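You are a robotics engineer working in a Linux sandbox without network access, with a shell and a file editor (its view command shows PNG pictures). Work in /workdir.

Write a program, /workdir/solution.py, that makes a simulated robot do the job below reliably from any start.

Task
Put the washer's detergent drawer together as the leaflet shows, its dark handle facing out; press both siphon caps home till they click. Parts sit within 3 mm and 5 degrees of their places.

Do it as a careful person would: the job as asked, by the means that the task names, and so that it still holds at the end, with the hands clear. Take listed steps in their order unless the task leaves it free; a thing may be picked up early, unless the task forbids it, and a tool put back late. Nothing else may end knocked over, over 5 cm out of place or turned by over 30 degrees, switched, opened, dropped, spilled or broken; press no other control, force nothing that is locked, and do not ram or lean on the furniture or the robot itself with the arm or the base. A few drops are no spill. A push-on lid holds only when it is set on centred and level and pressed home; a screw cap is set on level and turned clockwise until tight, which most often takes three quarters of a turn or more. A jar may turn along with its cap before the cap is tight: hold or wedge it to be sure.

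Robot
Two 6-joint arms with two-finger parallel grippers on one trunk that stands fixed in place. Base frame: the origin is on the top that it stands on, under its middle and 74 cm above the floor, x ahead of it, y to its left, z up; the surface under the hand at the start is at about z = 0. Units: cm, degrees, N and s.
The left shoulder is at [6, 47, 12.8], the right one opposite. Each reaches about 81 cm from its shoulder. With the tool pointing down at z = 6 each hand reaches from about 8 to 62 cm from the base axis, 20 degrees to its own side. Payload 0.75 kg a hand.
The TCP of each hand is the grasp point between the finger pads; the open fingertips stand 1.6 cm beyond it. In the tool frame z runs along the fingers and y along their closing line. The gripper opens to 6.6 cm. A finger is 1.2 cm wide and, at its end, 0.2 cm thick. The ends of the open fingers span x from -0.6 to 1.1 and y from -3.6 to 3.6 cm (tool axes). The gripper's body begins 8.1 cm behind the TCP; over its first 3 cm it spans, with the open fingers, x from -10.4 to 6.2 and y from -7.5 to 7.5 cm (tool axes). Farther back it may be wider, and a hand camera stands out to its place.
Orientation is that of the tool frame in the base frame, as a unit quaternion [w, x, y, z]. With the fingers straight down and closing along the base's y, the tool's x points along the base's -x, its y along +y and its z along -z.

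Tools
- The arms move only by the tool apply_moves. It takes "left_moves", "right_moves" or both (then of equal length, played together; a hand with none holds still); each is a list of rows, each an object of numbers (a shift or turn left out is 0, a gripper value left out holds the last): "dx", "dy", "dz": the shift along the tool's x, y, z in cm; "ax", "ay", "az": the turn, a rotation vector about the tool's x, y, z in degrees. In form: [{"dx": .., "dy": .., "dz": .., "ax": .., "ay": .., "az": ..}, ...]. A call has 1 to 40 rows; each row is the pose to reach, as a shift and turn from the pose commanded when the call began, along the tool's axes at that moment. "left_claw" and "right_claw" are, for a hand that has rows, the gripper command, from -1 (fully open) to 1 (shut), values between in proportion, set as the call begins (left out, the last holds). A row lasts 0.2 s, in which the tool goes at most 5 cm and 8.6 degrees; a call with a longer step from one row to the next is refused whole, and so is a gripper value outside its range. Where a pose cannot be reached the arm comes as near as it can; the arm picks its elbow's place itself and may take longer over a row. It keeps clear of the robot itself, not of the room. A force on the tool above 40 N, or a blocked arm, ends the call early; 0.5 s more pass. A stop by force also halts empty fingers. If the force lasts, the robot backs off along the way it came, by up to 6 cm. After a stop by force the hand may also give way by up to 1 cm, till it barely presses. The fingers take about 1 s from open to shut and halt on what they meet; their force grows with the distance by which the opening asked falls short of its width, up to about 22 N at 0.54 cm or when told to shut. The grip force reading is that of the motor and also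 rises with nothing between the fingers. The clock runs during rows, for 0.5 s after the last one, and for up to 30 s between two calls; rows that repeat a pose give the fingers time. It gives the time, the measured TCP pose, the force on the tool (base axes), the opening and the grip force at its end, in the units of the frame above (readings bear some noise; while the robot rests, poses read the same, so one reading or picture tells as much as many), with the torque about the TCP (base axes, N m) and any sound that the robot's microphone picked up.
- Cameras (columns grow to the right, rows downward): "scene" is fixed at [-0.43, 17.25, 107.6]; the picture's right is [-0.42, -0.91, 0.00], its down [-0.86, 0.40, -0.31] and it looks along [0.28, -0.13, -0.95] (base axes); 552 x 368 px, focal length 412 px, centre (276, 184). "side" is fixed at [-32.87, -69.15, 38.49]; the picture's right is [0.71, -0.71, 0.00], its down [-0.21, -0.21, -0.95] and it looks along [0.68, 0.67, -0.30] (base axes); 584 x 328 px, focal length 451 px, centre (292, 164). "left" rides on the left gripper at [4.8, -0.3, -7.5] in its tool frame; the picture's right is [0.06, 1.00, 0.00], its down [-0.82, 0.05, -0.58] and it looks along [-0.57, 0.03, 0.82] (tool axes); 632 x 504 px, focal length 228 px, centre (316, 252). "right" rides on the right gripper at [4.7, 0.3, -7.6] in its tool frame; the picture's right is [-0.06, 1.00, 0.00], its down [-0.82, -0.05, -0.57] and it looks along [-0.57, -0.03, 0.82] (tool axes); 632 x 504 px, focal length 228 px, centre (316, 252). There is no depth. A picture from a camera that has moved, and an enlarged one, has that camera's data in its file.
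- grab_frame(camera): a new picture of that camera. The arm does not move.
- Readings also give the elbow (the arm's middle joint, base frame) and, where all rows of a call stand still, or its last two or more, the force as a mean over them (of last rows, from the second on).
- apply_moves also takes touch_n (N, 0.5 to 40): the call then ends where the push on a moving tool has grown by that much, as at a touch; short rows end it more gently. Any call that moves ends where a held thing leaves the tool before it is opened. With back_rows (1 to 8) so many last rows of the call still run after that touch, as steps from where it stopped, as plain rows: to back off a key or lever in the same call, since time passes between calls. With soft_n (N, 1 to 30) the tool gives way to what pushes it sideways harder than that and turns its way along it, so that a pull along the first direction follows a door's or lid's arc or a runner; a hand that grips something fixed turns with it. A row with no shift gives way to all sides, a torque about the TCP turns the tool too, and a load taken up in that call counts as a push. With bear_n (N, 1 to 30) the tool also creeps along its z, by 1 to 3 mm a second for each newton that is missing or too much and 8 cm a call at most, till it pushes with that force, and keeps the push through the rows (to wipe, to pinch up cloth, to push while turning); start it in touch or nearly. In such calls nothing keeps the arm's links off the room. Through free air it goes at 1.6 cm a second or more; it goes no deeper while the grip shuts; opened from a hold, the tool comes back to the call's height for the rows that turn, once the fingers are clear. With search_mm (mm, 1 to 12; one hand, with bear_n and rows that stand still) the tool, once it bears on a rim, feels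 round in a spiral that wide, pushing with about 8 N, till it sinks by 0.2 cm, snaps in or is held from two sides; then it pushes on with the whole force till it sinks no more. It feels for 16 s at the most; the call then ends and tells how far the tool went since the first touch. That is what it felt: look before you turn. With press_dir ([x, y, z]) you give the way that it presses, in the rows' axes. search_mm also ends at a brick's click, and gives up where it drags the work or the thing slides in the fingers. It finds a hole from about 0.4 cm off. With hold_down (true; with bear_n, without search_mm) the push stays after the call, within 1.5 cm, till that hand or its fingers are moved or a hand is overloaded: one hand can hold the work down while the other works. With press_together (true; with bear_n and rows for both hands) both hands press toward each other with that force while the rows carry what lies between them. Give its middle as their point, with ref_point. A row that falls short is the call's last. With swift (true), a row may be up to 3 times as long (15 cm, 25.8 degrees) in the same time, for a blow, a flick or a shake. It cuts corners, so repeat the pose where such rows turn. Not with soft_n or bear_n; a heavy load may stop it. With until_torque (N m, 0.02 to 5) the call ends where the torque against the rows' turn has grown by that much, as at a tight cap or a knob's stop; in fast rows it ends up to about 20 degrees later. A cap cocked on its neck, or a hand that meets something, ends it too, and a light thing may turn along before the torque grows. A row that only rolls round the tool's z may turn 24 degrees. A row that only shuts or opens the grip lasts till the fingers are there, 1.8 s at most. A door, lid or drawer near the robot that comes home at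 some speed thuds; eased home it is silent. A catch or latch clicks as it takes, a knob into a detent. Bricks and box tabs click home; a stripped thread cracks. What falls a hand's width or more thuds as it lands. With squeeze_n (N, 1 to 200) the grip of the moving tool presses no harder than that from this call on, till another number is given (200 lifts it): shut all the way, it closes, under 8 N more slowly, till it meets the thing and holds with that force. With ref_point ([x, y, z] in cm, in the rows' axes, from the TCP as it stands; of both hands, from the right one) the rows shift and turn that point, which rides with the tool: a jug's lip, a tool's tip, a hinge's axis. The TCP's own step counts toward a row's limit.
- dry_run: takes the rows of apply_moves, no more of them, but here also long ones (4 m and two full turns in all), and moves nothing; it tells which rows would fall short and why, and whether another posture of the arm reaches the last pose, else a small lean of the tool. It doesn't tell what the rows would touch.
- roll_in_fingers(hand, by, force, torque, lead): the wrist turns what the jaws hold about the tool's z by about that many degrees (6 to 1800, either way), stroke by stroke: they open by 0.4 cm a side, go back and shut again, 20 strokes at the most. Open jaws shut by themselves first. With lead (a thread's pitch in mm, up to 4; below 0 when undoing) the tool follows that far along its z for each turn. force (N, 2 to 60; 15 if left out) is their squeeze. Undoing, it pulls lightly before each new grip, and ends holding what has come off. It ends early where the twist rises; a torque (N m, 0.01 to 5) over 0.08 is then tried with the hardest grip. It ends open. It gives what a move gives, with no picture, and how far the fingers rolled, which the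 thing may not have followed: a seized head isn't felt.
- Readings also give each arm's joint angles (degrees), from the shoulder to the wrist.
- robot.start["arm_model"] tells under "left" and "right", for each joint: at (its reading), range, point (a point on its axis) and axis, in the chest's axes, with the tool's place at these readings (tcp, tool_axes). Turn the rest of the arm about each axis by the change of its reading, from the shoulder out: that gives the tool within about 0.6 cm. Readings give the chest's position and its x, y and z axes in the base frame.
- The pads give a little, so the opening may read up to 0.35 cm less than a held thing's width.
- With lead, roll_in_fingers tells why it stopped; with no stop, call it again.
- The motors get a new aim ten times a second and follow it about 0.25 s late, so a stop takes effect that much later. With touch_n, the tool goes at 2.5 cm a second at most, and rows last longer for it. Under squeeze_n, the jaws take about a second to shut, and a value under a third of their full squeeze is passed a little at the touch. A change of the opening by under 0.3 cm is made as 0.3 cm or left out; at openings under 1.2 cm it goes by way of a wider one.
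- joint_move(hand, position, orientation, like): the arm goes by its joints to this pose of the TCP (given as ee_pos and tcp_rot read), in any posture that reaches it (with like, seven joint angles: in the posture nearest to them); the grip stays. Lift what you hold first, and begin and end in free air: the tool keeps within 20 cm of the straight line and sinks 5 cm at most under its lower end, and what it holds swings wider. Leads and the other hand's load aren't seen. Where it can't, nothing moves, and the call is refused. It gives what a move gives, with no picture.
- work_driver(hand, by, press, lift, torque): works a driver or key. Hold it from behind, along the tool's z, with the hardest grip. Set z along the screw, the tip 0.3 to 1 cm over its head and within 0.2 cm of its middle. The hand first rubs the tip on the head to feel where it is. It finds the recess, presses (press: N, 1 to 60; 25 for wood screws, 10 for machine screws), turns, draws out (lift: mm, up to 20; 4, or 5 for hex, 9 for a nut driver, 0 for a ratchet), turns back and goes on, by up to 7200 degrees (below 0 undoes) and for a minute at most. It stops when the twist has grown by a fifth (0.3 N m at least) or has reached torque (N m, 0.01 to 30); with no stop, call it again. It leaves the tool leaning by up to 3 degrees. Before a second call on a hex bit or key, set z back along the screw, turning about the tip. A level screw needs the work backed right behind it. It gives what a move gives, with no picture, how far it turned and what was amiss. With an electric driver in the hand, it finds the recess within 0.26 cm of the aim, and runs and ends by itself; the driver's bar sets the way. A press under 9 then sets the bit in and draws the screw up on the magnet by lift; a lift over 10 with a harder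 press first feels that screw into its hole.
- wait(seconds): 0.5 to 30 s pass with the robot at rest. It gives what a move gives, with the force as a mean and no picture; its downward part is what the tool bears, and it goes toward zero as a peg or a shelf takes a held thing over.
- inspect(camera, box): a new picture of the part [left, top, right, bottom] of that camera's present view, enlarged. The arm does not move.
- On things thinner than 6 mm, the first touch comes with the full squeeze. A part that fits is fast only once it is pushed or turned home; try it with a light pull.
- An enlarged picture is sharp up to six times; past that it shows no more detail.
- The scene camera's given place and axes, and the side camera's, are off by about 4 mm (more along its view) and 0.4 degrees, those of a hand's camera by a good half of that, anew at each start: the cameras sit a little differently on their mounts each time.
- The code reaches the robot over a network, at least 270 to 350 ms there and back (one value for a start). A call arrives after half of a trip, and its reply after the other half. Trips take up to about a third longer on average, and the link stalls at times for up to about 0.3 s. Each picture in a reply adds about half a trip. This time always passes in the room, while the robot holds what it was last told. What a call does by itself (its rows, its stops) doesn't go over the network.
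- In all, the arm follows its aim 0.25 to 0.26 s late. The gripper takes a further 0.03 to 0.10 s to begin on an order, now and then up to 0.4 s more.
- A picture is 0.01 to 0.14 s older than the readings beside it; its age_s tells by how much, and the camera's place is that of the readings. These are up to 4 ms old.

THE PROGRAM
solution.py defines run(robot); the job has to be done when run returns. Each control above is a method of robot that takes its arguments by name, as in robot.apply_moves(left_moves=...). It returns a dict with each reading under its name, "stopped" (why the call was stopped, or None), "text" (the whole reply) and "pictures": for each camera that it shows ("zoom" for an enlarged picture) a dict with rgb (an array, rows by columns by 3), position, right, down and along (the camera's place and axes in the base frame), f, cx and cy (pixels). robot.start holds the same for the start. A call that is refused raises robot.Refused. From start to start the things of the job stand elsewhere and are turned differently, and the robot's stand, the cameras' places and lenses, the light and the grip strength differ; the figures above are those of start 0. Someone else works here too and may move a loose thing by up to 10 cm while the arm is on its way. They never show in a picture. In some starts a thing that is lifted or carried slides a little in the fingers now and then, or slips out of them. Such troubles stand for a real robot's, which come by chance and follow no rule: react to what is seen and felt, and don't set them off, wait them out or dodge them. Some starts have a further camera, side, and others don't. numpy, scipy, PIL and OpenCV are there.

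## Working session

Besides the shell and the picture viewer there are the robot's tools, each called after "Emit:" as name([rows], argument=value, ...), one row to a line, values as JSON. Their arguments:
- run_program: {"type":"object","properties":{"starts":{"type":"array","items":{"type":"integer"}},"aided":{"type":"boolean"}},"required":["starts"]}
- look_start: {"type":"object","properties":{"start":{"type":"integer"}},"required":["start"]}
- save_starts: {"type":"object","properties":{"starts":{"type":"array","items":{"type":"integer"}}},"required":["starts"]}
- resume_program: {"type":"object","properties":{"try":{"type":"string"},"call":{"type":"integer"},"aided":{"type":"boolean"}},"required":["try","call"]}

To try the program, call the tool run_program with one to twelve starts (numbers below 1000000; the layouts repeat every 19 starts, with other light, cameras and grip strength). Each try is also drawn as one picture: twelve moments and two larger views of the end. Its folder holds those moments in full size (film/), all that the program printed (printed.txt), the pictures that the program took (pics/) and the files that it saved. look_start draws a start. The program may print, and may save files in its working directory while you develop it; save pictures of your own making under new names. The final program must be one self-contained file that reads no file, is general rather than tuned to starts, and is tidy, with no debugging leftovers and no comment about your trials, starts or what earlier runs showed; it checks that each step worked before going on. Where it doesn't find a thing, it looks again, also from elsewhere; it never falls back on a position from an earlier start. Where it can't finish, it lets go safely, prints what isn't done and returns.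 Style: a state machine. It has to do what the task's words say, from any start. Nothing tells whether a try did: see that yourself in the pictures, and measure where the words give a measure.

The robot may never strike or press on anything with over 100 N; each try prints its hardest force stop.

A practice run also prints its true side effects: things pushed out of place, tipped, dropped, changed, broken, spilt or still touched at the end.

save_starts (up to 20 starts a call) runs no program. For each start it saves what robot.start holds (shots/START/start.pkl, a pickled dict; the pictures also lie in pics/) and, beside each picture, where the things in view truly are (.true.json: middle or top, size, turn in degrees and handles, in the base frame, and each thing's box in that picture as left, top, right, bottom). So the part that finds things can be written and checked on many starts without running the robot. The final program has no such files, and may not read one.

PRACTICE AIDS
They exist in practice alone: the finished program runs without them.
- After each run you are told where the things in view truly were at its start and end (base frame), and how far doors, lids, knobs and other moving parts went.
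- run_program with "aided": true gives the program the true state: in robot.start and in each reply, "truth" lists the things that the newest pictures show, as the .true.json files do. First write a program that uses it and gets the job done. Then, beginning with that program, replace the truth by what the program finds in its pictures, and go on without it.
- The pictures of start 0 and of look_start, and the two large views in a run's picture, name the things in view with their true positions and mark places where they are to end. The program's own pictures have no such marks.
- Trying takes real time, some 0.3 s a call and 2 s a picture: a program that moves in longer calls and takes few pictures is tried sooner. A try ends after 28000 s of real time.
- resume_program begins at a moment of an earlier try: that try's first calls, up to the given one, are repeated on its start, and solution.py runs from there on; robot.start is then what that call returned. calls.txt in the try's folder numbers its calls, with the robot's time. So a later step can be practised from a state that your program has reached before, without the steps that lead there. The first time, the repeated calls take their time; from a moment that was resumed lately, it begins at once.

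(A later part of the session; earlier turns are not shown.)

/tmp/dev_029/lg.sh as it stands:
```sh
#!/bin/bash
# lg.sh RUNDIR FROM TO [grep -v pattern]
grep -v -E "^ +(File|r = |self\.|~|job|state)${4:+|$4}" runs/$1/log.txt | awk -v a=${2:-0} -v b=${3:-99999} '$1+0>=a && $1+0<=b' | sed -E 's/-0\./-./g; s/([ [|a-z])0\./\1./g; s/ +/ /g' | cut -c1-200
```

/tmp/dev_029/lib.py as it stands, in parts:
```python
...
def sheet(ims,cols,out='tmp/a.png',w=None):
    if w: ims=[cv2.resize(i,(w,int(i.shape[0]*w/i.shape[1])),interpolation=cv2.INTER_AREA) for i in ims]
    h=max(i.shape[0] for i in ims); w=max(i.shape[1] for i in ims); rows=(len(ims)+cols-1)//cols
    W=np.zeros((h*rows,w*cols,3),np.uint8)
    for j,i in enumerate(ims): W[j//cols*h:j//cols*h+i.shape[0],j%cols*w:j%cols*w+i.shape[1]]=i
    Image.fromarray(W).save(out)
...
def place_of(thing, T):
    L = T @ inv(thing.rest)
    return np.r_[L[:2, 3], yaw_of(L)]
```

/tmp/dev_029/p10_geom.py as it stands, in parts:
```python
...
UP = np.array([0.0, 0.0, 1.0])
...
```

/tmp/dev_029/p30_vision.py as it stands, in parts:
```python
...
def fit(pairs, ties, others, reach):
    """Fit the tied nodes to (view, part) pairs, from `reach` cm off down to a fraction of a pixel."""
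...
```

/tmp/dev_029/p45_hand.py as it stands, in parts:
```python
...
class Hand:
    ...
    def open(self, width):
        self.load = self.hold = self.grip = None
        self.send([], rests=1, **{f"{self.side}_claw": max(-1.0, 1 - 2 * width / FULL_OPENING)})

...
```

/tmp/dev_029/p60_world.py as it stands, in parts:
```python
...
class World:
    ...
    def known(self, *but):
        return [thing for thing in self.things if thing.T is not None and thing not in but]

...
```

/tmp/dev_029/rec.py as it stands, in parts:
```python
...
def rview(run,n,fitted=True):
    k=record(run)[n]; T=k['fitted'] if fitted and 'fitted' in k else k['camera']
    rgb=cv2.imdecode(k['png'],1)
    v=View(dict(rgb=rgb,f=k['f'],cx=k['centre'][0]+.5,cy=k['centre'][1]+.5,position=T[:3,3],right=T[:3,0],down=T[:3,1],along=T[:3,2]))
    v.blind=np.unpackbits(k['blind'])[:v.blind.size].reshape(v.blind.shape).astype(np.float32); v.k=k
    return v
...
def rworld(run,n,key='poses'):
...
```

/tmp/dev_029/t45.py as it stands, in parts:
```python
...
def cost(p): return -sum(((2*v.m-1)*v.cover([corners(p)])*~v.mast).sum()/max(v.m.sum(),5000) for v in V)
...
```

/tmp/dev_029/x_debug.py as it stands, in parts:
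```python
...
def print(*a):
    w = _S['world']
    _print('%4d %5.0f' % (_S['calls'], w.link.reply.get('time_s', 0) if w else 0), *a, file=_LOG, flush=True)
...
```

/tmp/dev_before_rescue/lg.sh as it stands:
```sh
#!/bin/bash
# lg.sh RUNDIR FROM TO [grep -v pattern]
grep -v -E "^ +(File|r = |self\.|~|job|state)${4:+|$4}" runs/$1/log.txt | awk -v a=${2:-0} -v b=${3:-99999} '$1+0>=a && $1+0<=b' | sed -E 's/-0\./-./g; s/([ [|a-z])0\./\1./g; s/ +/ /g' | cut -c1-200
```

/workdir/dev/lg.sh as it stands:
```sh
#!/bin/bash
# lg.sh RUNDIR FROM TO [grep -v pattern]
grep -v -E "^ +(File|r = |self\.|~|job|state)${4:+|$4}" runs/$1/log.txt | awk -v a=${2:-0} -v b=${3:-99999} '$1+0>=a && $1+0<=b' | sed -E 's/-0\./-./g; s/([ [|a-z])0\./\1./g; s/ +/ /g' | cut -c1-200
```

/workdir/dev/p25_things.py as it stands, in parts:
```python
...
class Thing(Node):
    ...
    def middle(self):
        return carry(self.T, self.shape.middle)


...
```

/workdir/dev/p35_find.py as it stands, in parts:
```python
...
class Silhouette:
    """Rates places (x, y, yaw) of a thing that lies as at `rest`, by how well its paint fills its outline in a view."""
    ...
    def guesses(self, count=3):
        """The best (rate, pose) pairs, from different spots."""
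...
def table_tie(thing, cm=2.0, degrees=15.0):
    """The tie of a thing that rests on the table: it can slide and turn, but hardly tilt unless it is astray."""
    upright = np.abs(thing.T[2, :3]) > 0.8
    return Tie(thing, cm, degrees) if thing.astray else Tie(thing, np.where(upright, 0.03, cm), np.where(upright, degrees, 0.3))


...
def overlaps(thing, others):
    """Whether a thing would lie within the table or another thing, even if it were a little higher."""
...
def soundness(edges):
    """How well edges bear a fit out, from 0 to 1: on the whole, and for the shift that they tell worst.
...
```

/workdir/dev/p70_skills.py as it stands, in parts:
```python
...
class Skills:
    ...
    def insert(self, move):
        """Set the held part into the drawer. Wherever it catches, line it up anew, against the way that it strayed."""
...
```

```bash
cd /workdir && cat > dev/dr.sh <<'E'
for d in runs/$1_start*; do echo "== ${d#*start}"; grep -E "DROP|   TRUE|GIVEN UP|TAKE|DRAG|Setback|release|hand_over d|Error" $d/log.txt | grep -v "forced drop" | grep -vE "seek|close_on| cap" | sed -E 's/^ *([0-9]+) +[0-9]+ +/\1 /; s/ cost.*//; s/Setback: (the )?/!/; s/release (True|False).*/REL \1/; s/ +/ /g; s/DROP (.*) at .* low/DROP \1 low/; s/^[0-9]+ TRUE/T/; s/(right|left|softener|bleach) (divider|insert)/\2/g; s/TAKE //; s/ can bring.*//; s/hand over/HO/' | cut -c1-85 | awk '{k=$0; sub(/^[0-9]+ /,"",k); if(k==p){n++}else{if(n)printf " x%d",n+1; printf "; %s",$0; n=0}; p=k}' | cut -c1-2200; echo; done
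E
ls runs | tail -3
```

```text
030_start5
030_start7
030_start9
```

```bash
cd /workdir && bash dev/dr.sh 030
```

```text
== 113
; 63 park fascia right; 76 DROP fascia low 7.7; T [28.2, -29.0, 3.0] y-16.0 t0 z[0.0, 6.0]; 150 REL True x2; 247 seat divider left; 259 DROP divider low 11.9; T [19.2, 8.9, 0.2] y-85.0 t90 z[0.0, 0.3] [10.8, 16.2, 3.7] y-113.0 t0 z[0.8, 6.6]; 283 HO divider left; 310 HO divider right; 318 !fingers have not closed on the divider.; 342 HO divider right; 353 hand_over done ; 390 REL True; 396 shove drawer right; 415 seat divider left; 428 DROP divider low 11.0; T [25.0, 2.8, 3.3] y-93.0 t0 z[0.4, 6.2] [11.9, 14.5, 2.4] y59.0 t90 z[2.2, 2.5]; 447 HO divider left; 472 HO divider right; 483 hand_over done ; 528 REL True; 535 seat gate left; 547 DROP gate low 11.7; T [18.9, 12.1, 0.2] y169.0 t90 z[0.0, 0.3]; 569 DRAG drag gate left; 575 !gate is not where it was.; 613 !cannot see how the gate has fallen.; 622 DRAG drag gate left

== 12
; 126 REL True x2; 207 seat divider left; 218 DROP divider low 8.0; T [27.2, 25.8, 3.7] y-86.0 t0 z[0.8, 6.6] [28.0, 18.1, 2.4] y-76.0 t90 z[2.2, 2.5]; 229 seat divider left; 238 !fingers have not closed on the divider.; 245 seat divider left; 260 !drawer is not where it was.; 275 HO divider left; 295 HO divider right; 306 hand_over done ; 343 REL True; 350 seat divider left; 363 DROP divider low 9.8; T [33.2, 13.6, 1.9] y-85.0 t49 z[-0.1, 3.9] [34.0, -0.4, 3.3] y84.0 t0 z[0.4, 6.2]; 382 HO divider left; 399 !hands find no place to pass on the divider. x4; 411 GIVEN UP divider; 442 seat gate left; 457 DROP gate low 8.0; T [38.8, 6.2, 0.6] y107.0 t90 z[0.4, 0.7]; 496 !cannot see how the gate has fallen. x4; 545 GIVEN UP gate; 550 seat insert right; 561 DROP insert low 8.0; T [48.4, -23.6, 2.9] y-107.0 t0 z[0.0, 5.8];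 570 seat insert right; 621 REL True; 627 seat insert right; 631 !insert is not where it was.; 639 seat insert right; 653 DROP insert low 11.2; T [27.2, -11.9, 2.5] y23.0 t90 z[0.0, 4.9]; 670 HO insert right; 689 HO insert left; 700 hand_over done ; 748 REL True; 757 seat fascia right; 770 DROP fascia low 6.9; T [18.0, 5.0, 1.1] y-87.0 t90 z[0.0, 2.2]; 783 !fascia is not where it was.

== 14
; 115 REL True x2; 223 seat divider left; 234 DROP divider low 5.7; T [27.7, 34.3, 3.7] y-90.0 t0 z[0.8, 6.6] [28.5, 25.0, 3.7] y-90.0 t8 z[0.8, 6.6]; 251 seat divider left; 255 !divider is not where it was.; 272 seat divider left; 323 REL False; 331 !divider did not sit in its place.; 338 !drawer is not where it was.; 367 !no hand; 367 GIVEN UP divider; 380 !no hand; 393 HO divider right; 399 !divider is not where it was.; 415 seat divider left; 424 !fingers have not closed on the divider.; 447 HO divider left; 454 !divider is not where it was.; 478 !cannot see how the divider has fallen.; 478 GIVEN UP divider; 495 !no hand x5; 553 GIVEN UP gate; 561 park insert right; 574 DROP insert low 4.0; T [28.0, -9.5, 2.9] y147.0 t0 z[0.0, 5.8]; 583 park insert right; 611 seat insert left; 654 !drawer is not where it was.; 774 !cannot find the drawer.

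== 17
; 110 REL True x2; 182 seat divider left; 195 DROP divider low 10.4; T [29.8, 31.5, 3.7] y-76.0 t0 z[0.8, 6.6] [34.1, 11.7, 0.2] y-81.0 t90 z[0.0, 0.3]; 206 seat divider left; 210 !divider is not where it was.; 216 seat divider left; 220 !divider is not where it was.; 226 seat divider left; 230 !divider is not where it was.; 236 seat divider left; 240 !divider is not where it was.; 240 GIVEN UP divider; 247 seat divider left; 261 DROP divider low 9.5; T [33.9, 11.7, 3.3] y91.0 t87 z[0.0, 6.6] [34.1, 11.7, 0.2] y-81.0 t90 z[0.0, 0.3]; 279 HO divider left; 284 !divider is not where it was.; 297 DRAG drag divider left; 305 !left arm was stopped: stopped in row 5 (left hand): the force on the tool passed; 319 HO divider left; 340 HO divider right; 353 hand_over done ; 388 REL True; 394 seat gate left; 407 DROP gate low 10.6; T [11.9, -4.7, 2.4] y-40.0 t90 z[0.0, 4.8]; 448 !cannot see how the gate has fallen. x3; 492 HO gate left; 498 !gate is not where it was.; 498 GIVEN UP gate; 506 seat insert right; 519 DROP insert low 9.3; T [47.7, -9.0, 2.9] y-52.0 t0 z[0.0, 5.8]; 550 seat insert right; 622 REL True; 630 seat insert right; 645 DROP insert low 9.6; T [44.6, -11.4, 2.9] y123.0 t90 z[0.0, 5.7]; 663 park insert right; 689 seat insert right; 738 REL True; 757 seat fascia right; 770 DROP fascia low 9.6; T [26.3, -16.0, 3.0] y-27.0 t0 z[0.0, 6.0]; 802 seat fascia right; 845 REL True

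== 3
; 143 REL True x2; 236 seat divider left; 249 DROP divider low 9.4; T [33.1, 24.5, 3.7] y-87.0 t0 z[0.8, 6.6] [34.3, 2.5, 2.8] y-162.0 t87 z[0.4, 5.3]; 266 HO divider left; 276 !left arm was stopped: stopped in row 5 (left hand): the held thing left the tool; 303 !cannot see how the divider has fallen. x2; 326 seat divider left; 335 !fingers have not closed on the divider.; 335 GIVEN UP divider; 342 seat divider left; 353 DROP divider low 6.9; T [32.5, 29.8, 0.2] y-97.0 t90 z[0.0, 0.3] [33.9, 3.2, 2.8] y-118.0 t96 z[0.2, 5.4]; 380 !cannot see how the divider has fallen.; 394 DRAG drag divider left; 415 HO divider left; 435 HO divider right; 446 hand_over done ; 593 !divider does not go in.

== 5
; 124 REL True x2; 221 seat divider left; 234 DROP divider low 10.7; T [40.1, 28.8, 3.7] y-100.0 t0 z[0.8, 6.6] [37.7, 15.3, 0.2] y-94.0 t90 z[0.0, 0.3]; 252 HO divider left; 267 !fingers have not closed on the divider.; 279 !no hand x3; 303 GIVEN UP divider; 310 seat divider left; 324 DROP divider low 8.4; T [37.7, 6.2, 3.3] y85.0 t0 z[0.4, 6.2] [39.7, 15.5, 0.2] y-96.0 t90 z[0.0, 0.3]; 344 !no hand; 355 HO divider left; 366 !fingers have not closed on the divider.; 379 HO divider left; 382 !divider is not where it was.; 393 !no hand; 393 GIVEN UP divider; 400 seat gate left; 415 DROP gate low 7.7; T [37.6, 9.8, 2.7] y-124.0 t90 z[0.4, 5.0]; 429 !no hand x4; 462 GIVEN UP gate; 469 seat insert right; 482 DROP insert low 9.3; T [34.5, 0.6, 3.4] y164.0 t90 z[0.4, 6.4]; 496 seat insert left; 519 !drawer is not where it was.; 531 seat insert left; 582 REL True; 589 seat insert right; 605 DROP insert low 8.8; T [33.4, 0.2, 4.4] y67.0 t56 z[0.3, 8.5]; 619 seat insert left; 686 REL True; 695 seat fascia right; 707 DROP fascia low 8.8; T [26.2, -9.1, 5.7] y-115.0 t17 z[0.0, 11.3]; 730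 seat fascia left; 743 !fingers have not closed on the fascia.; 762 seat fascia right; 804 REL True

== 7
; 99 REL True x2; 176 seat divider left; 190 DROP divider low 10.4; T [28.1, 24.0, 3.7] y-107.0 t8 z[0.8, 6.6] [26.3, 14.8, 3.7] y-107.0 t0 z[0.8, 6.6]; 198 seat divider left; 248 REL True; 255 seat divider left; 267 DROP divider low 8.6; T [27.8, -5.4, 3.3] y-104.0 t0 z[0.4, 6.2] [28.2, 4.7, 4.6] y-90.0 t90 z[4.4, 4.7]; 294 !cannot see how the divider has fallen.; 302 HO divider left; 313 !fingers have not closed on the divider.; 326 HO divider left; 329 !divider is not where it was.; 341 HO divider left; 369 HO divider right; 381 hand_over done ; 417 REL True; 423 seat gate left; 437 DROP gate low 6.8; T [26.2, 11.7, 1.3] y-111.0 t65 z[-0.1, 2.7]; 461 !cannot see how the gate has fallen. x2; 487 HO gate left; 507 HO gate right; 519 hand_over done ; 559 REL True; 566 park insert right; 580 DROP insert low 3.2; T [8.2, -14.2, 2.9] y-8.0 t0 z[0.0, 5.8]; 589 seat insert right; 592 !insert is not where it was.; 599 seat insert right; 648 REL True; 654 seat insert right; 666 DROP insert low 17.5; T [47.4, -32.2, 2.9] y110.0 t0 z[0.0, 5.8]; 674 seat insert right; 725 REL True; 736 shove drawer right; 755 park fascia right; 766 DROP fascia low 3.6; T [24.8, -27.4, 3.0] y-98.0 t0 z[0.0, 6.0]; 777 park fascia right; 802 seat fascia left; 847 REL True

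== 9
; 104 REL True x2; 177 seat divider left; 192 DROP divider low 9.6; T [23.9, 25.5, 3.7] y-97.0 t0 z[0.8, 6.6] [23.5, 11.7, 0.5] y-84.0 t81 z[-0.1, 1.1]; 216 HO divider left; 220 !divider is not where it was.; 237 seat divider left; 243 !divider is not where it was.; 262 !cannot see how the divider has fallen.; 270 seat divider left; 280 !left arm was stopped: stopped in row 3 (left hand): the held thing left the tool; 280 GIVEN UP divider; 297 !no hand x5; 309 GIVEN UP divider; 314 !no hand x5; 326 GIVEN UP gate; 331 seat insert right; 344 DROP insert low 8.3; T [25.0, -3.3, 3.5] y-22.0 t90 z[0.4, 6.6]; 360 DRAG drag insert right; 393 !no hand x4; 425 GIVEN UP insert; 431 seat insert right; 442 DROP insert low 8.9; T [33.1, -17.6, 2.9] y88.0 t0 z[0.0, 5.8]; 450 seat insert right; 502 REL True; 510 park fascia right; 522 DROP fascia low 5.9; T [19.8, -29.5, 3.0] y-123.0 t0 z[0.0, 6.0]; 532 park fascia right; 554 seat fascia right; 585 !fascia is not to be seen.; 746 !fascia does not go in.; 769 seat fascia right; 854 REL True
```

```bash
cd /workdir && F='grep -v "seek.*False\|get_clear\|set_command\|confirm drawer True"'; bash dev/lg.sh 030_start17 196 212 "$F" | cut -c1-150; bash dev/lg.sh 030_start17 262 306 "$F" | cut -c1-190; bash dev/lg.sh 030_start12 771 815 "$F" | cut -c1-170;  bash dev/lg.sh 030_start5 250 268 "$F" | cut -c1-170; bash dev/lg.sh 030_start113 560 660 "$F" | cut -c1-150 | head -30
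```

```text
 196 432 TRUE [29.8, 31.5, 3.7] y-76.0 t0 z[.8, 6.6] [34.1, 11.7, .2] y-81.0 t90 z[.0, .3]
 196 432 !! insert forced drop 
 196 432 Setback: forced drop.
 198 436 get_clear left None 
 202 443 confirm drawer True [32.4 -.8 90.8] 71:s dr.99
 204 443 confirm right divider False None 73:s 
 205 443 confirm right divider False None 74:s 
 206 443 confirm right divider True [34.1 10.5 9. ] 75:s ri.68
 206 443 seek right divider True astray=False TRUE [29.8, 31.5, 3.7] y-76.0 t0 z[.8, 6.6] [34.1, 11.7, .2] y-81.0 t90 z[.0, .3] 
 206 443 examine right divider [34.1 10.5 9. ] 
 206 443 TAKE seat right divider left cost .1 lean 0>0
 210 456 !! look the right divider is not where it was 76:l ri.13
 210 456 Setback: the right divider is not where it was.
 211 458 get_clear left None 
 262 563 TRUE [33.9, 11.7, 3.3] y91.0 t87 z[.0, 6.6] [34.1, 11.7, .2] y-81.0 t90 z[.0, .3]
 262 563 !! insert forced drop 
 262 563 Setback: forced drop.
 264 566 get_clear left None 
 268 573 confirm drawer True [32.4 -.8 90.8] 95:s dr.96
 270 573 confirm left divider False None 97:s 
 271 573 confirm left divider False None 98:s 
 272 573 confirm left divider False None 99:s 
 273 573 confirm left divider False None 100:s 
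 274 573 confirm left divider True [34.6 11.5 2.8 -.2 .9 -.4] 101:s le.62
 274 573 seek left divider True astray=True TRUE [33.9, 11.7, 3.3] y91.0 t87 z[.0, 6.6] [34.1, 11.7, .2] y-81.0 t90 z[.0, .3] 
 279 599 locate left divider True [34.64 11.36 .14 -.01 -1. -.07] q.72 102:l le.77 | 103:l le.66
 279 599 examine left divider [34.6 11.4 .1 -. -1. -.1] 
 279 599 TAKE hand over left divider left cost 3.5 lean 20>20
 284 614 !! look the left divider is not where it was 104:l le.42
 284 614 Setback: the left divider is not where it was.
 286 619 get_clear left None 
 290 628 confirm drawer True [32.4 -.8 90.8] 106:s dr.96
 291 628 confirm left divider True [34.7 11.5 .4 . -1. . ] 107:s le.73
 297 650 locate left divider True [34.63 11.44 .04 -.01 -1. -.07] q.71 108:l le.70 | 109:l le.72
 297 650 examine left divider [34.6 11.4 . -. -1. -.1] 
 297 650 DRAG drag left divider left cost 11.3 lean 20>20 by [-.74 3.91 . ] TRUE [33.9, 11.7, 3.3] y91.0 t87 z[.0, 6.6] [34.1, 11.7, .2] y-81.0 t90 z[.0, .3]
 301 667 look left divider [34.8 11.5 .2 . -1. -. ] drift [.01 .02 -.01|-.0 -.0 -.0] 110:l le.65
 305 674 reply apply_moves {'stopped in row 5 (left hand)': 'the force on the tool passed its limit at 40 N (the readings are from after the stop); the commanded pose is now the measured one
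 305 675 !! drag the left arm was stopped: stopped in row 5 (left hand): the force on the tool passed its limit at 40 N (the readings are from after the stop); the commanded pose is now the 
 305 675 Setback: the left arm was stopped: stopped in row 5 (left hand): the force on the tool passed its limit at 40 N (the readings are from after the stop); the commanded pose is now the
 306 676 set_command left [ .05 .03 -.05 -.24 .08 .24] None 
 771 1865 TRUE [18.0, 5.0, 1.1] y-87.0 t90 z[.0, 2.2]
 771 1865 !! insert forced drop 
 771 1865 Setback: forced drop.
 772 1868 at [1.63 -.53 6.33|1.7 -2.5 8.3] [. 2. 2.]
 773 1869 get_clear right None 
 777 1878 confirm drawer True [ 34.3 2.2 -95.9] 281:s dr.86
 779 1878 confirm fascia False None 283:s 
 780 1878 confirm fascia True [16.9 5.3 92.8] 284:s fa.71
 780 1878 seek fascia True astray=False TRUE [18.0, 5.0, 1.1] y-87.0 t90 z[.0, 2.2] 
 783 1893 !! look the fascia is not where it was 285:l fa.03
 783 1893 Setback: the fascia is not where it was.
 784 1895 get_clear left None 
 788 1904 confirm drawer True [ 34.3 2.2 -95.9] 287:s dr.86
 789 1904 confirm fascia True [16.9 4.6 92.8] 288:s fa.67
 792 1917 !! look the fascia is not where it was 289:l fa.12
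 792 1917 Setback: the fascia is not where it was.
 793 1919 get_clear left None 
 797 1927 confirm drawer True [ 34.3 2.2 -95.9] 291:s dr.86
 798 1927 confirm fascia True [16.9 4.6 92.8] 292:s fa.67
 801 1942 !! look the fascia is not where it was 293:l fa.02
 801 1942 Setback: the fascia is not where it was.
 802 1944 get_clear left None 
 806 1954 confirm drawer True [ 34.3 2.2 -95.9] 295:s dr.86
 807 1954 confirm fascia True [16.9 4.6 92.8] 296:s fa.67
 810 1966 !! look the fascia is not where it was 297:l fa.20
 810 1966 Setback: the fascia is not where it was.
 811 1969 get_clear left None 
 814 1978 get_clear right None 
 814 1978 Not done: the left divider is not in; the gate is not in; the fascia is not in.
 814 1978 
 814 1978 calls 814 real 2568 seated 5
 252 561 locate right divider True [37.93 14.89 .15 . 1. .07] q.73 87:l ri.66 | 88:l ri.80
 252 561 examine right divider [37.9 14.9 .1 . 1. .1] 
 252 561 TAKE hand over right divider left cost 3.1 lean 24>24
 255 570 look right divider [37.8 15.1 .1 -. 1. -. ] drift [.04 -.02 .01|.0 .0 .0] 89:l ri.92
 257 574 look right divider [37.8 15.1 .1 -. 1. -. ] drift [.04 -.02 .01|.0 .0 .0] 90:l ri.90
 267 592 !! close_on the fingers have not closed on the right divider 
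 267 592 Setback: the fingers have not closed on the right divider.
 563 1363 locate gate False [14.78 11.88 6.16 .12 .38 -.92] q.14 180:l ga.02 | 181:l ga.02
 569 1386 locate gate True [18.79 14.59 1.12 -.2 .66 -.72] q.56 182:r ga.39 | 183:r ga.06
 569 1386 examine gate [18.8 14.6 1.1 -.2 .7 -.7] 
 569 1386 DRAG drag gate left cost -.0 lean 20>20 by [7.83 1.72 . ] TRUE [18.9, 12.1, .2] y169.0 t90 z[.0, .3]
 575 1408 !! look the gate is not where it was 184:l ga.03
 575 1408 Setback: the gate is not where it was.
 576 1410 get_clear left None 
 580 1417 confirm drawer True [25.2 .5 87.2] 186:s dr.87
 581 1417 confirm gate False [18.8 14.6 1.1 -.2 .7 -.7] 187:s ga.04
 583 1417 confirm gate False None 189:s 
 584 1417 confirm gate False None 190:s 
 585 1417 confirm gate False None 191:s 
 586 1417 confirm gate False None 192:s 
 587 1417 confirm gate False None 193:s 
 588 1417 confirm gate False None 194:s 
 588 1417 seek gate False astray=True TRUE [18.9, 12.1, .2] y169.0 t90 z[.0, .3] 
 589 1417 confirm gate False None 195:s 
 590 1417 confirm gate False None 196:s 
 591 1417 confirm gate False None 197:s 
 592 1417 confirm gate False None 198:s 
 593 1417 confirm gate False None 199:s 
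 594 1417 confirm gate False None 200:s 
 594 1417 seek gate False astray=True TRUE [18.9, 12.1, .2] y169.0 t90 z[.0, .3] 
 596 1417 confirm gate False None 202:s 
 597 1417 confirm gate False None 203:s 
 598 1417 confirm gate False None 204:s 
 599 1417 confirm gate True [18.3 11.8 4.3 .6 .6 .5] 205:s ga.47
 599 1417 seek gate True astray=True TRUE [18.9, 12.1, .2] y169.0 t90 z[.0, .3] 
 604 1454 locate gate False [18.29 11.83 4.25 .65 .59 .48] q.00 206:l ga.03 | 207:l ga.02
 611 1487 locate gate False [18.29 11.83 4.25 .65 .59 .48] q.49 208:r ga.04 | 209:r ga.06
```

```bash
cd /workdir && python - <<'E'
import sys; sys.path.insert(0,'dev')
from lib import *
L=[('17',75),('12',284),('12',285),('113',205),('113',180),('113',181),('113',182),('113',183),('5',90),('17',104),('17',110),('113',206)]
sheet([np.array(Image.open(f'runs/030_start{s}/v{n:03d}.jpg')) for s,n in L],4,w=380)
E
grep -E "locate gate|confirm gate True" runs/030_start{12,17,5,7}/log.txt | sed 's/runs.030_start//; s/.log.txt://; s/  */ /g' | cut -c1-110 | head -40
```

```text
12 11 19 confirm gate True [27.5 21.2 4.5] 6:s ga0.88
12 430 999 confirm gate True [27.3 21.8 4.1 -0. -0.1 1. ] 151:s ga0.55
12 435 1023 locate gate False [27.29 21.77 4.07 -0. -0.07 1. ] q0.52 152:l ga0.03 | 153:l ga0.12
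12 442 1055 locate gate True [27.26 21.86 3.55 0. -0.12 0.99] q0.70 154:r ga0.67 | 155:r ga0.70
12 483 1112 confirm gate True [37.6 8.7 8.3 -0.1 -0.2 1. ] 179:s ga0.57
12 488 1157 locate gate False [37.55 8.74 8.3 -0.12 -0.22 0.97] q0.25 180:l ga0.01 | 181:l ga0.02
12 494 1182 locate gate False [37.55 8.74 8.3 -0.12 -0.22 0.97] q0.30 182:r ga0.01 | 183:r ga0.01
12 499 1195 confirm gate True [38.3 8.7 5.9 -0.1 -0.2 1. ] 186:s ga0.50
12 504 1215 locate gate False [38.26 8.72 5.86 -0.06 -0.22 0.97] q0.36 187:l ga0.03 | 188:l ga0.02
12 510 1242 locate gate False [38.26 8.72 5.86 -0.06 -0.22 0.97] q0.11 189:r ga0.02 | 190:r ga0.01
12 515 1254 confirm gate True [37.5 8.8 8.4 -0. -0.2 1. ] 193:s ga0.53
12 520 1274 locate gate False [37.49 8.8 8.42 -0.05 -0.22 0.97] q0.24 194:l ga0.01 | 195:l ga0.02
12 527 1300 locate gate False [37.49 8.8 8.42 -0.05 -0.22 0.97] q0.25 196:r ga0.01 | 197:r ga0.01
12 531 1312 confirm gate True [38.3 8.7 5.9 -0.1 -0.2 1. ] 200:s ga0.53
12 535 1329 locate gate False [38.25 8.72 5.89 -0.06 -0.22 0.97] q0.28 201:l ga0.02 | 202:l ga0.02
12 543 1363 locate gate False [38.25 8.72 5.89 -0.06 -0.22 0.97] q0.34 203:r ga0.01 | 204:r ga0.01
17 13 21 confirm gate True [31.4 26.7 14.3] 7:s ga0.83
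17 394 871 confirm gate True [31.3 26.9 14. ] 137:s ga0.83
17 435 909 confirm gate True [13.3 -4.2 5.7 0.3 0. -1. ] 163:s ga0.20
17 439 947 locate gate False [13.31 -4.16 5.66 0.29 0.03 -0.96] q0.21 164:r ga0.03 | 165:r ga0.04
17 446 975 locate gate False [13.31 -4.16 5.66 0.29 0.03 -0.96] q0.27 166:l ga0.03 | 167:l ga0.03
17 451 990 confirm gate True [13.3 -4.2 5.2 0.1 0.1 1. ] 170:s ga0.26
17 456 1010 locate gate False [13.26 -4.17 5.23 0.12 0.09 0.99] q0.44 171:r ga0.03 | 172:r ga0.04
17 464 1042 locate gate False [13.26 -4.17 5.23 0.12 0.09 0.99] q0.21 173:l ga0.02 | 174:l ga0.02
17 469 1058 confirm gate True [13.1 -4.6 5. -0. -0. -1. ] 177:s ga0.57
17 474 1076 locate gate False [13.13 -4.56 5.03 -0.05 -0.01 -1. ] q0.50 178:r ga0.05 | 179:r ga0.11
17 482 1110 locate gate False [13.13 -4.56 5.03 -0.05 -0.01 -1. ] q0.30 180:l ga0.03 | 181:l ga0.02
17 487 1125 confirm gate True [13.2 -4.4 5. -0. -0. -1. ] 184:s ga0.55
17 492 1144 locate gate True [12.22 -4.61 2.24 -1. 0.01 0.01] q0.56 185:r ga0.56 | 186:r ga0.50
17 506 1179 confirm gate True [12.7 -4.4 6.7 0.9 -0.2 -0.4] 191:s ga0.10
17 550 1222 confirm gate True [13.3 -4.2 6.5 -0.3 -0. -0.9] 219:s ga0.06
17 630 1393 confirm gate True [13.7 -3.9 8.1 -0.1 0. 1. ] 244:s ga0.52
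17 653 1441 confirm gate True [13.1 -4.5 5. 0.1 0. -1. ] 249:s ga0.53
17 689 1521 confirm gate True [13.2 -4.4 4.9 0. 0. -1. ] 263:s ga0.54
17 755 1641 confirm gate True [12.9 -4.9 2.3 0.2 0. -1. ] 293:s ga0.57
17 799 1704 confirm gate True [12.7 -5.2 5. 0.1 0. -1. ] 320:s ga0.55
5 12 18 confirm gate True [39.3 23.9 -9.3] 6:s ga0.91
5 400 942 confirm gate True [39.4 24.3 -8. ] 142:s ga0.89
5 424 994 confirm gate True [38.1 9.8 3.5 0.2 -0. 1. ] 148:s ga0.44
5 429 1015 locate gate True [37.62 9.39 2.54 0.96 0.28 0. ] q0.59 149:l ga0.47 | 150:l ga0.94
```

View /workdir/tmp/a.png

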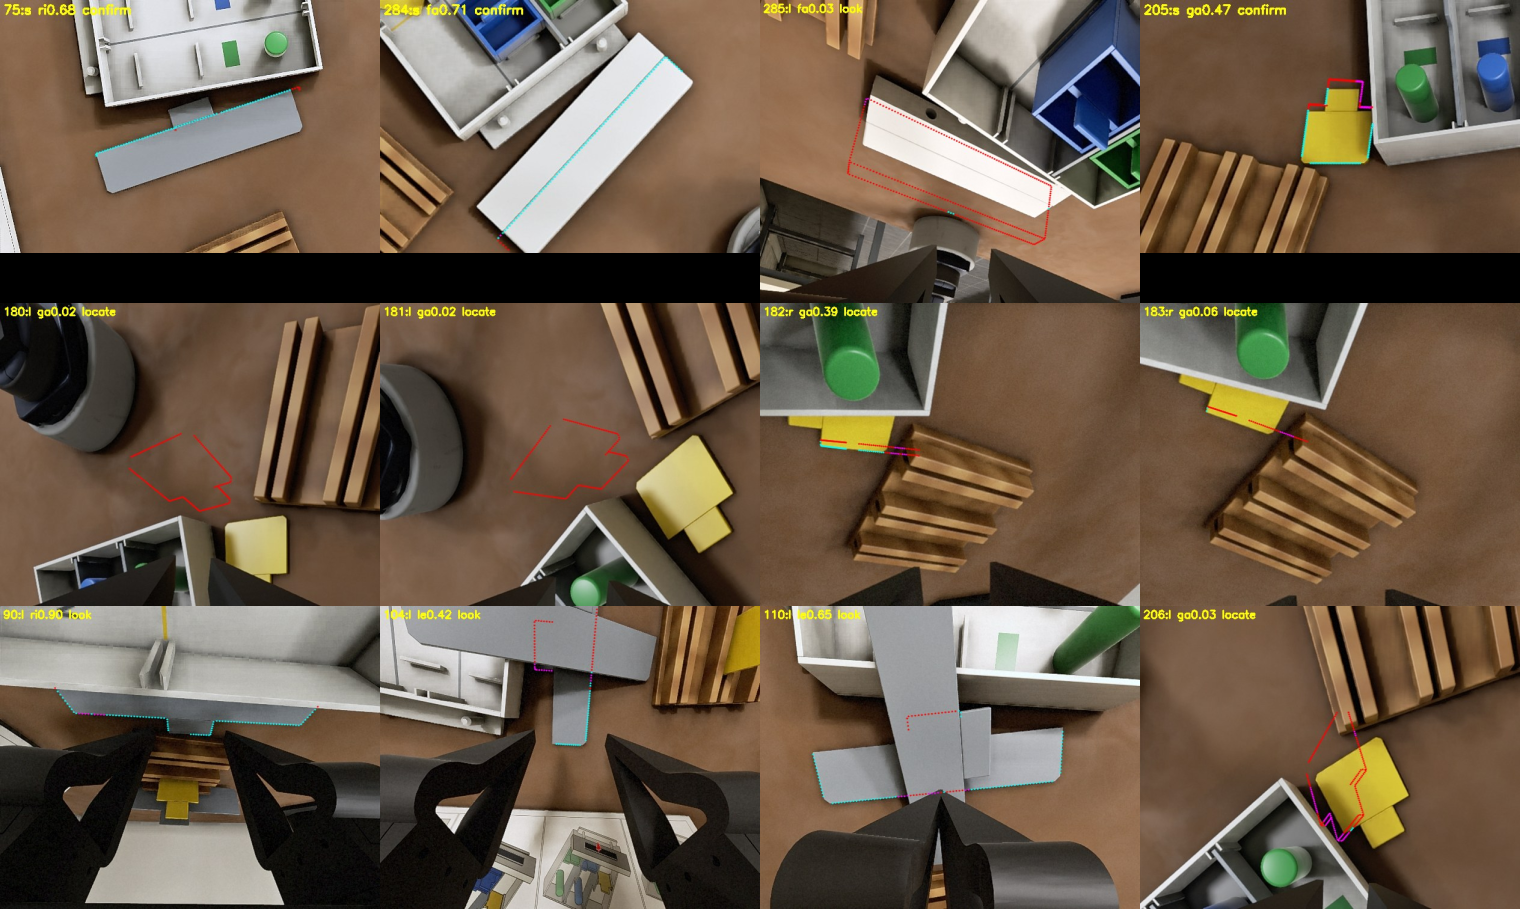

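```bash
cd /workdir && cat > dev/t48.py <<'E'
from rec import *
import lib
run=sys.argv[1]; name=sys.argv[2]
for n in eval(sys.argv[3]):
    w=rworld(run,n,'before'); v=rview(run,n,False); k=v.k
    v.changed=np.unpackbits(k['changed'])[:v.blind.size].reshape(v.blind.shape).astype(np.float32)
    t=next(t for t in w.things if t.name==name); t.astray=True; t.lifted=True; t.T=None
    print('view',n,k['name'],v.f)
    for rest in [t.rest,*t.falls]:
        for rate,T in Silhouette(v,t,w.known(w.holder),rest).guesses():
            t.T=T; s='  rate %.2f %s'%(rate,place_of(t,T).round(1))
            for astray in (False,True):
                t.T=T; t.astray=astray; e,_=fit([(v,t)],[table_tie(t)],w.known(),0.8)
                s+=' | q%.2f ov%d z%.1f'%(soundness(e),overlaps(t,w.known()),t.middle()[2])
            print(s); t.T=None
E
python dev/t48.py 030_start113 gate "[205,180,181]"; python dev/t48.py 030_start12 gate "[179,180]"; python dev/t48.py 030_start17 "right divider" "[75]"; python dev/t48.py 030_start12 "fascia" "[284]"
```

```text
view 205 scene 1367.2
  rate 0.82 [18.3 11.5 18.9] | q0.10 ov0 z3.7 | q0.10 ov0 z4.5
  rate 0.76 [  16.6   11.9 -137.4] | q0.06 ov0 z3.7 | q0.05 ov0 z3.7
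  rate 0.75 [  17.    11.5 -107.8] | q0.11 ov0 z3.7 | q0.14 ov1 z3.9
  rate 0.82 [21.5  9.7 34.1] | q0.15 ov0 z0.2 | q0.15 ov0 z0.6
  rate 0.78 [ 22.6  14.5 112. ] | q0.11 ov0 z0.2 | q0.11 ov0 z0.2
  rate 0.78 [ 19.1   8.8 -10.8] | q0.29 ov0 z0.2 | q0.44 ov1 z-0.0
view 180 left 567.6
  rate 0.43 [19.9 12.  52.9] | q0.06 ov0 z3.7 | q0.06 ov0 z3.7
  rate 0.39 [ 21.5  13.2 -79.2] | q0.23 ov0 z3.7 | q0.23 ov0 z3.8
  rate 0.31 [ 19.7  16.6 136. ] | q0.08 ov0 z3.7 | q0.05 ov0 z3.8
  rate 0.36 [  17.2   13.4 -107.8] | q0.09 ov0 z0.1 | q0.08 ov0 z-0.1
  rate 0.26 [ 17.7   9.5 -20.8] | q0.07 ov0 z0.1 | q0.02 ov0 z0.2
  rate 0.34 [ 15.    8.7 -88.8] | q0.24 ov0 z0.2 | q0.23 ov0 z0.2
view 181 left 860.9
  rate 0.53 [ 21.1  14.6 -49.5] | q0.16 ov0 z3.7 | q0.10 ov0 z3.3
  rate 0.42 [  20.    11.9 -128.5] | q0.09 ov0 z3.7 | q0.46 ov0 z3.6
  rate 0.34 [ 19.6  16.1 143.3] | q0.09 ov0 z3.7 | q0.08 ov0 z3.4
  rate 0.59 [  16.3   13.5 -101.3] | q0.48 ov0 z0.2 | q0.59 ov1 z-0.4
  rate 0.32 [ 18.7   8.6 -51.5] | q0.09 ov0 z0.2 | q0.08 ov0 z0.3
  rate 0.26 [  14.2   10.2 -113. ] | q0.09 ov0 z0.1 | q0.14 ov0 z0.1
view 179 scene 2801.7
  rate 0.73 [ 37.9   5.4 147.6] | q0.05 ov0 z3.7 | q0.09 ov0 z3.8
  rate 0.67 [ 37.9   8.1 117.7] | q0.19 ov1 z3.7 | q0.22 ov1 z3.7
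  rate 0.62 [ 35.4   8.4 113.9] | q0.18 ov0 z3.7 | q0.14 ov0 z3.6
  rate 0.71 [ 38.6  11.  178.9] | q0.40 ov1 z0.2 | q0.40 ov1 z0.2
  rate 0.63 [ 41.7  10.4 144.4] | q0.27 ov1 z0.2 | q0.27 ov1 z0.2
  rate 0.73 [38.1  2.6 -8.4] | q0.40 ov1 z0.2 | q0.40 ov1 z0.2
view 180 left 733.5
view 75 scene 1620.0
  rate 0.57 [34.4 13.8  9.9] | q0.56 ov0 z3.7 | q0.68 ov1 z2.5
  rate 0.55 [ 43.3   4.1 -89.3] | q0.26 ov0 z3.7 | q0.21 ov1 z3.8
  rate 0.49 [ 35.6   1.9 -25.4] | q0.23 ov0 z3.7 | q0.21 ov0 z3.8
  rate 0.87 [  34.1   15.2 -170.7] | q0.96 ov0 z0.1 | q0.95 ov0 z0.0
  rate 0.74 [34.8  8.2  2.7] | q0.20 ov0 z0.2 | q0.24 ov1 z-1.1
  rate 0.57 [33.1  7.6 20.8] | q0.17 ov1 z0.2 | q0.18 ov1 z0.7
view 284 scene 1841.1
  rate 0.56 [19.2  5.  95.2] | q0.48 ov0 z3.0 | q0.19 ov1 z2.6
  rate 0.55 [16.3  4.9 91.7] | q0.71 ov0 z3.0 | q0.83 ov1 z2.0
  rate 0.47 [  25.4   -3.  -177.3] | q0.28 ov1 z3.0 | q0.29 ov1 z4.2
  rate 0.93 [ 15.1   4.6 -86.7] | q0.96 ov0 z1.1 | q0.96 ov0 z1.6
  rate 0.93 [21.   4.9 92.7] | q0.96 ov0 z1.1 | q0.96 ov0 z1.6
  rate 0.57 [21.2  2.4 92.7] | q0.28 ov0 z1.1 | q0.28 ov0 z1.1
  rate 0.91 [14.9  4.8 91.9] | q0.96 ov0 z1.1 | q0.96 ov0 z1.3
  rate 0.61 [ 20.9   8.4 -87.5] | q0.32 ov0 z1.1 | q0.33 ov0 z1.1
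  rate 0.91 [15.1  4.6 93.1] | q0.96 ov0 z1.1 | q0.96 ov0 z1.3
```

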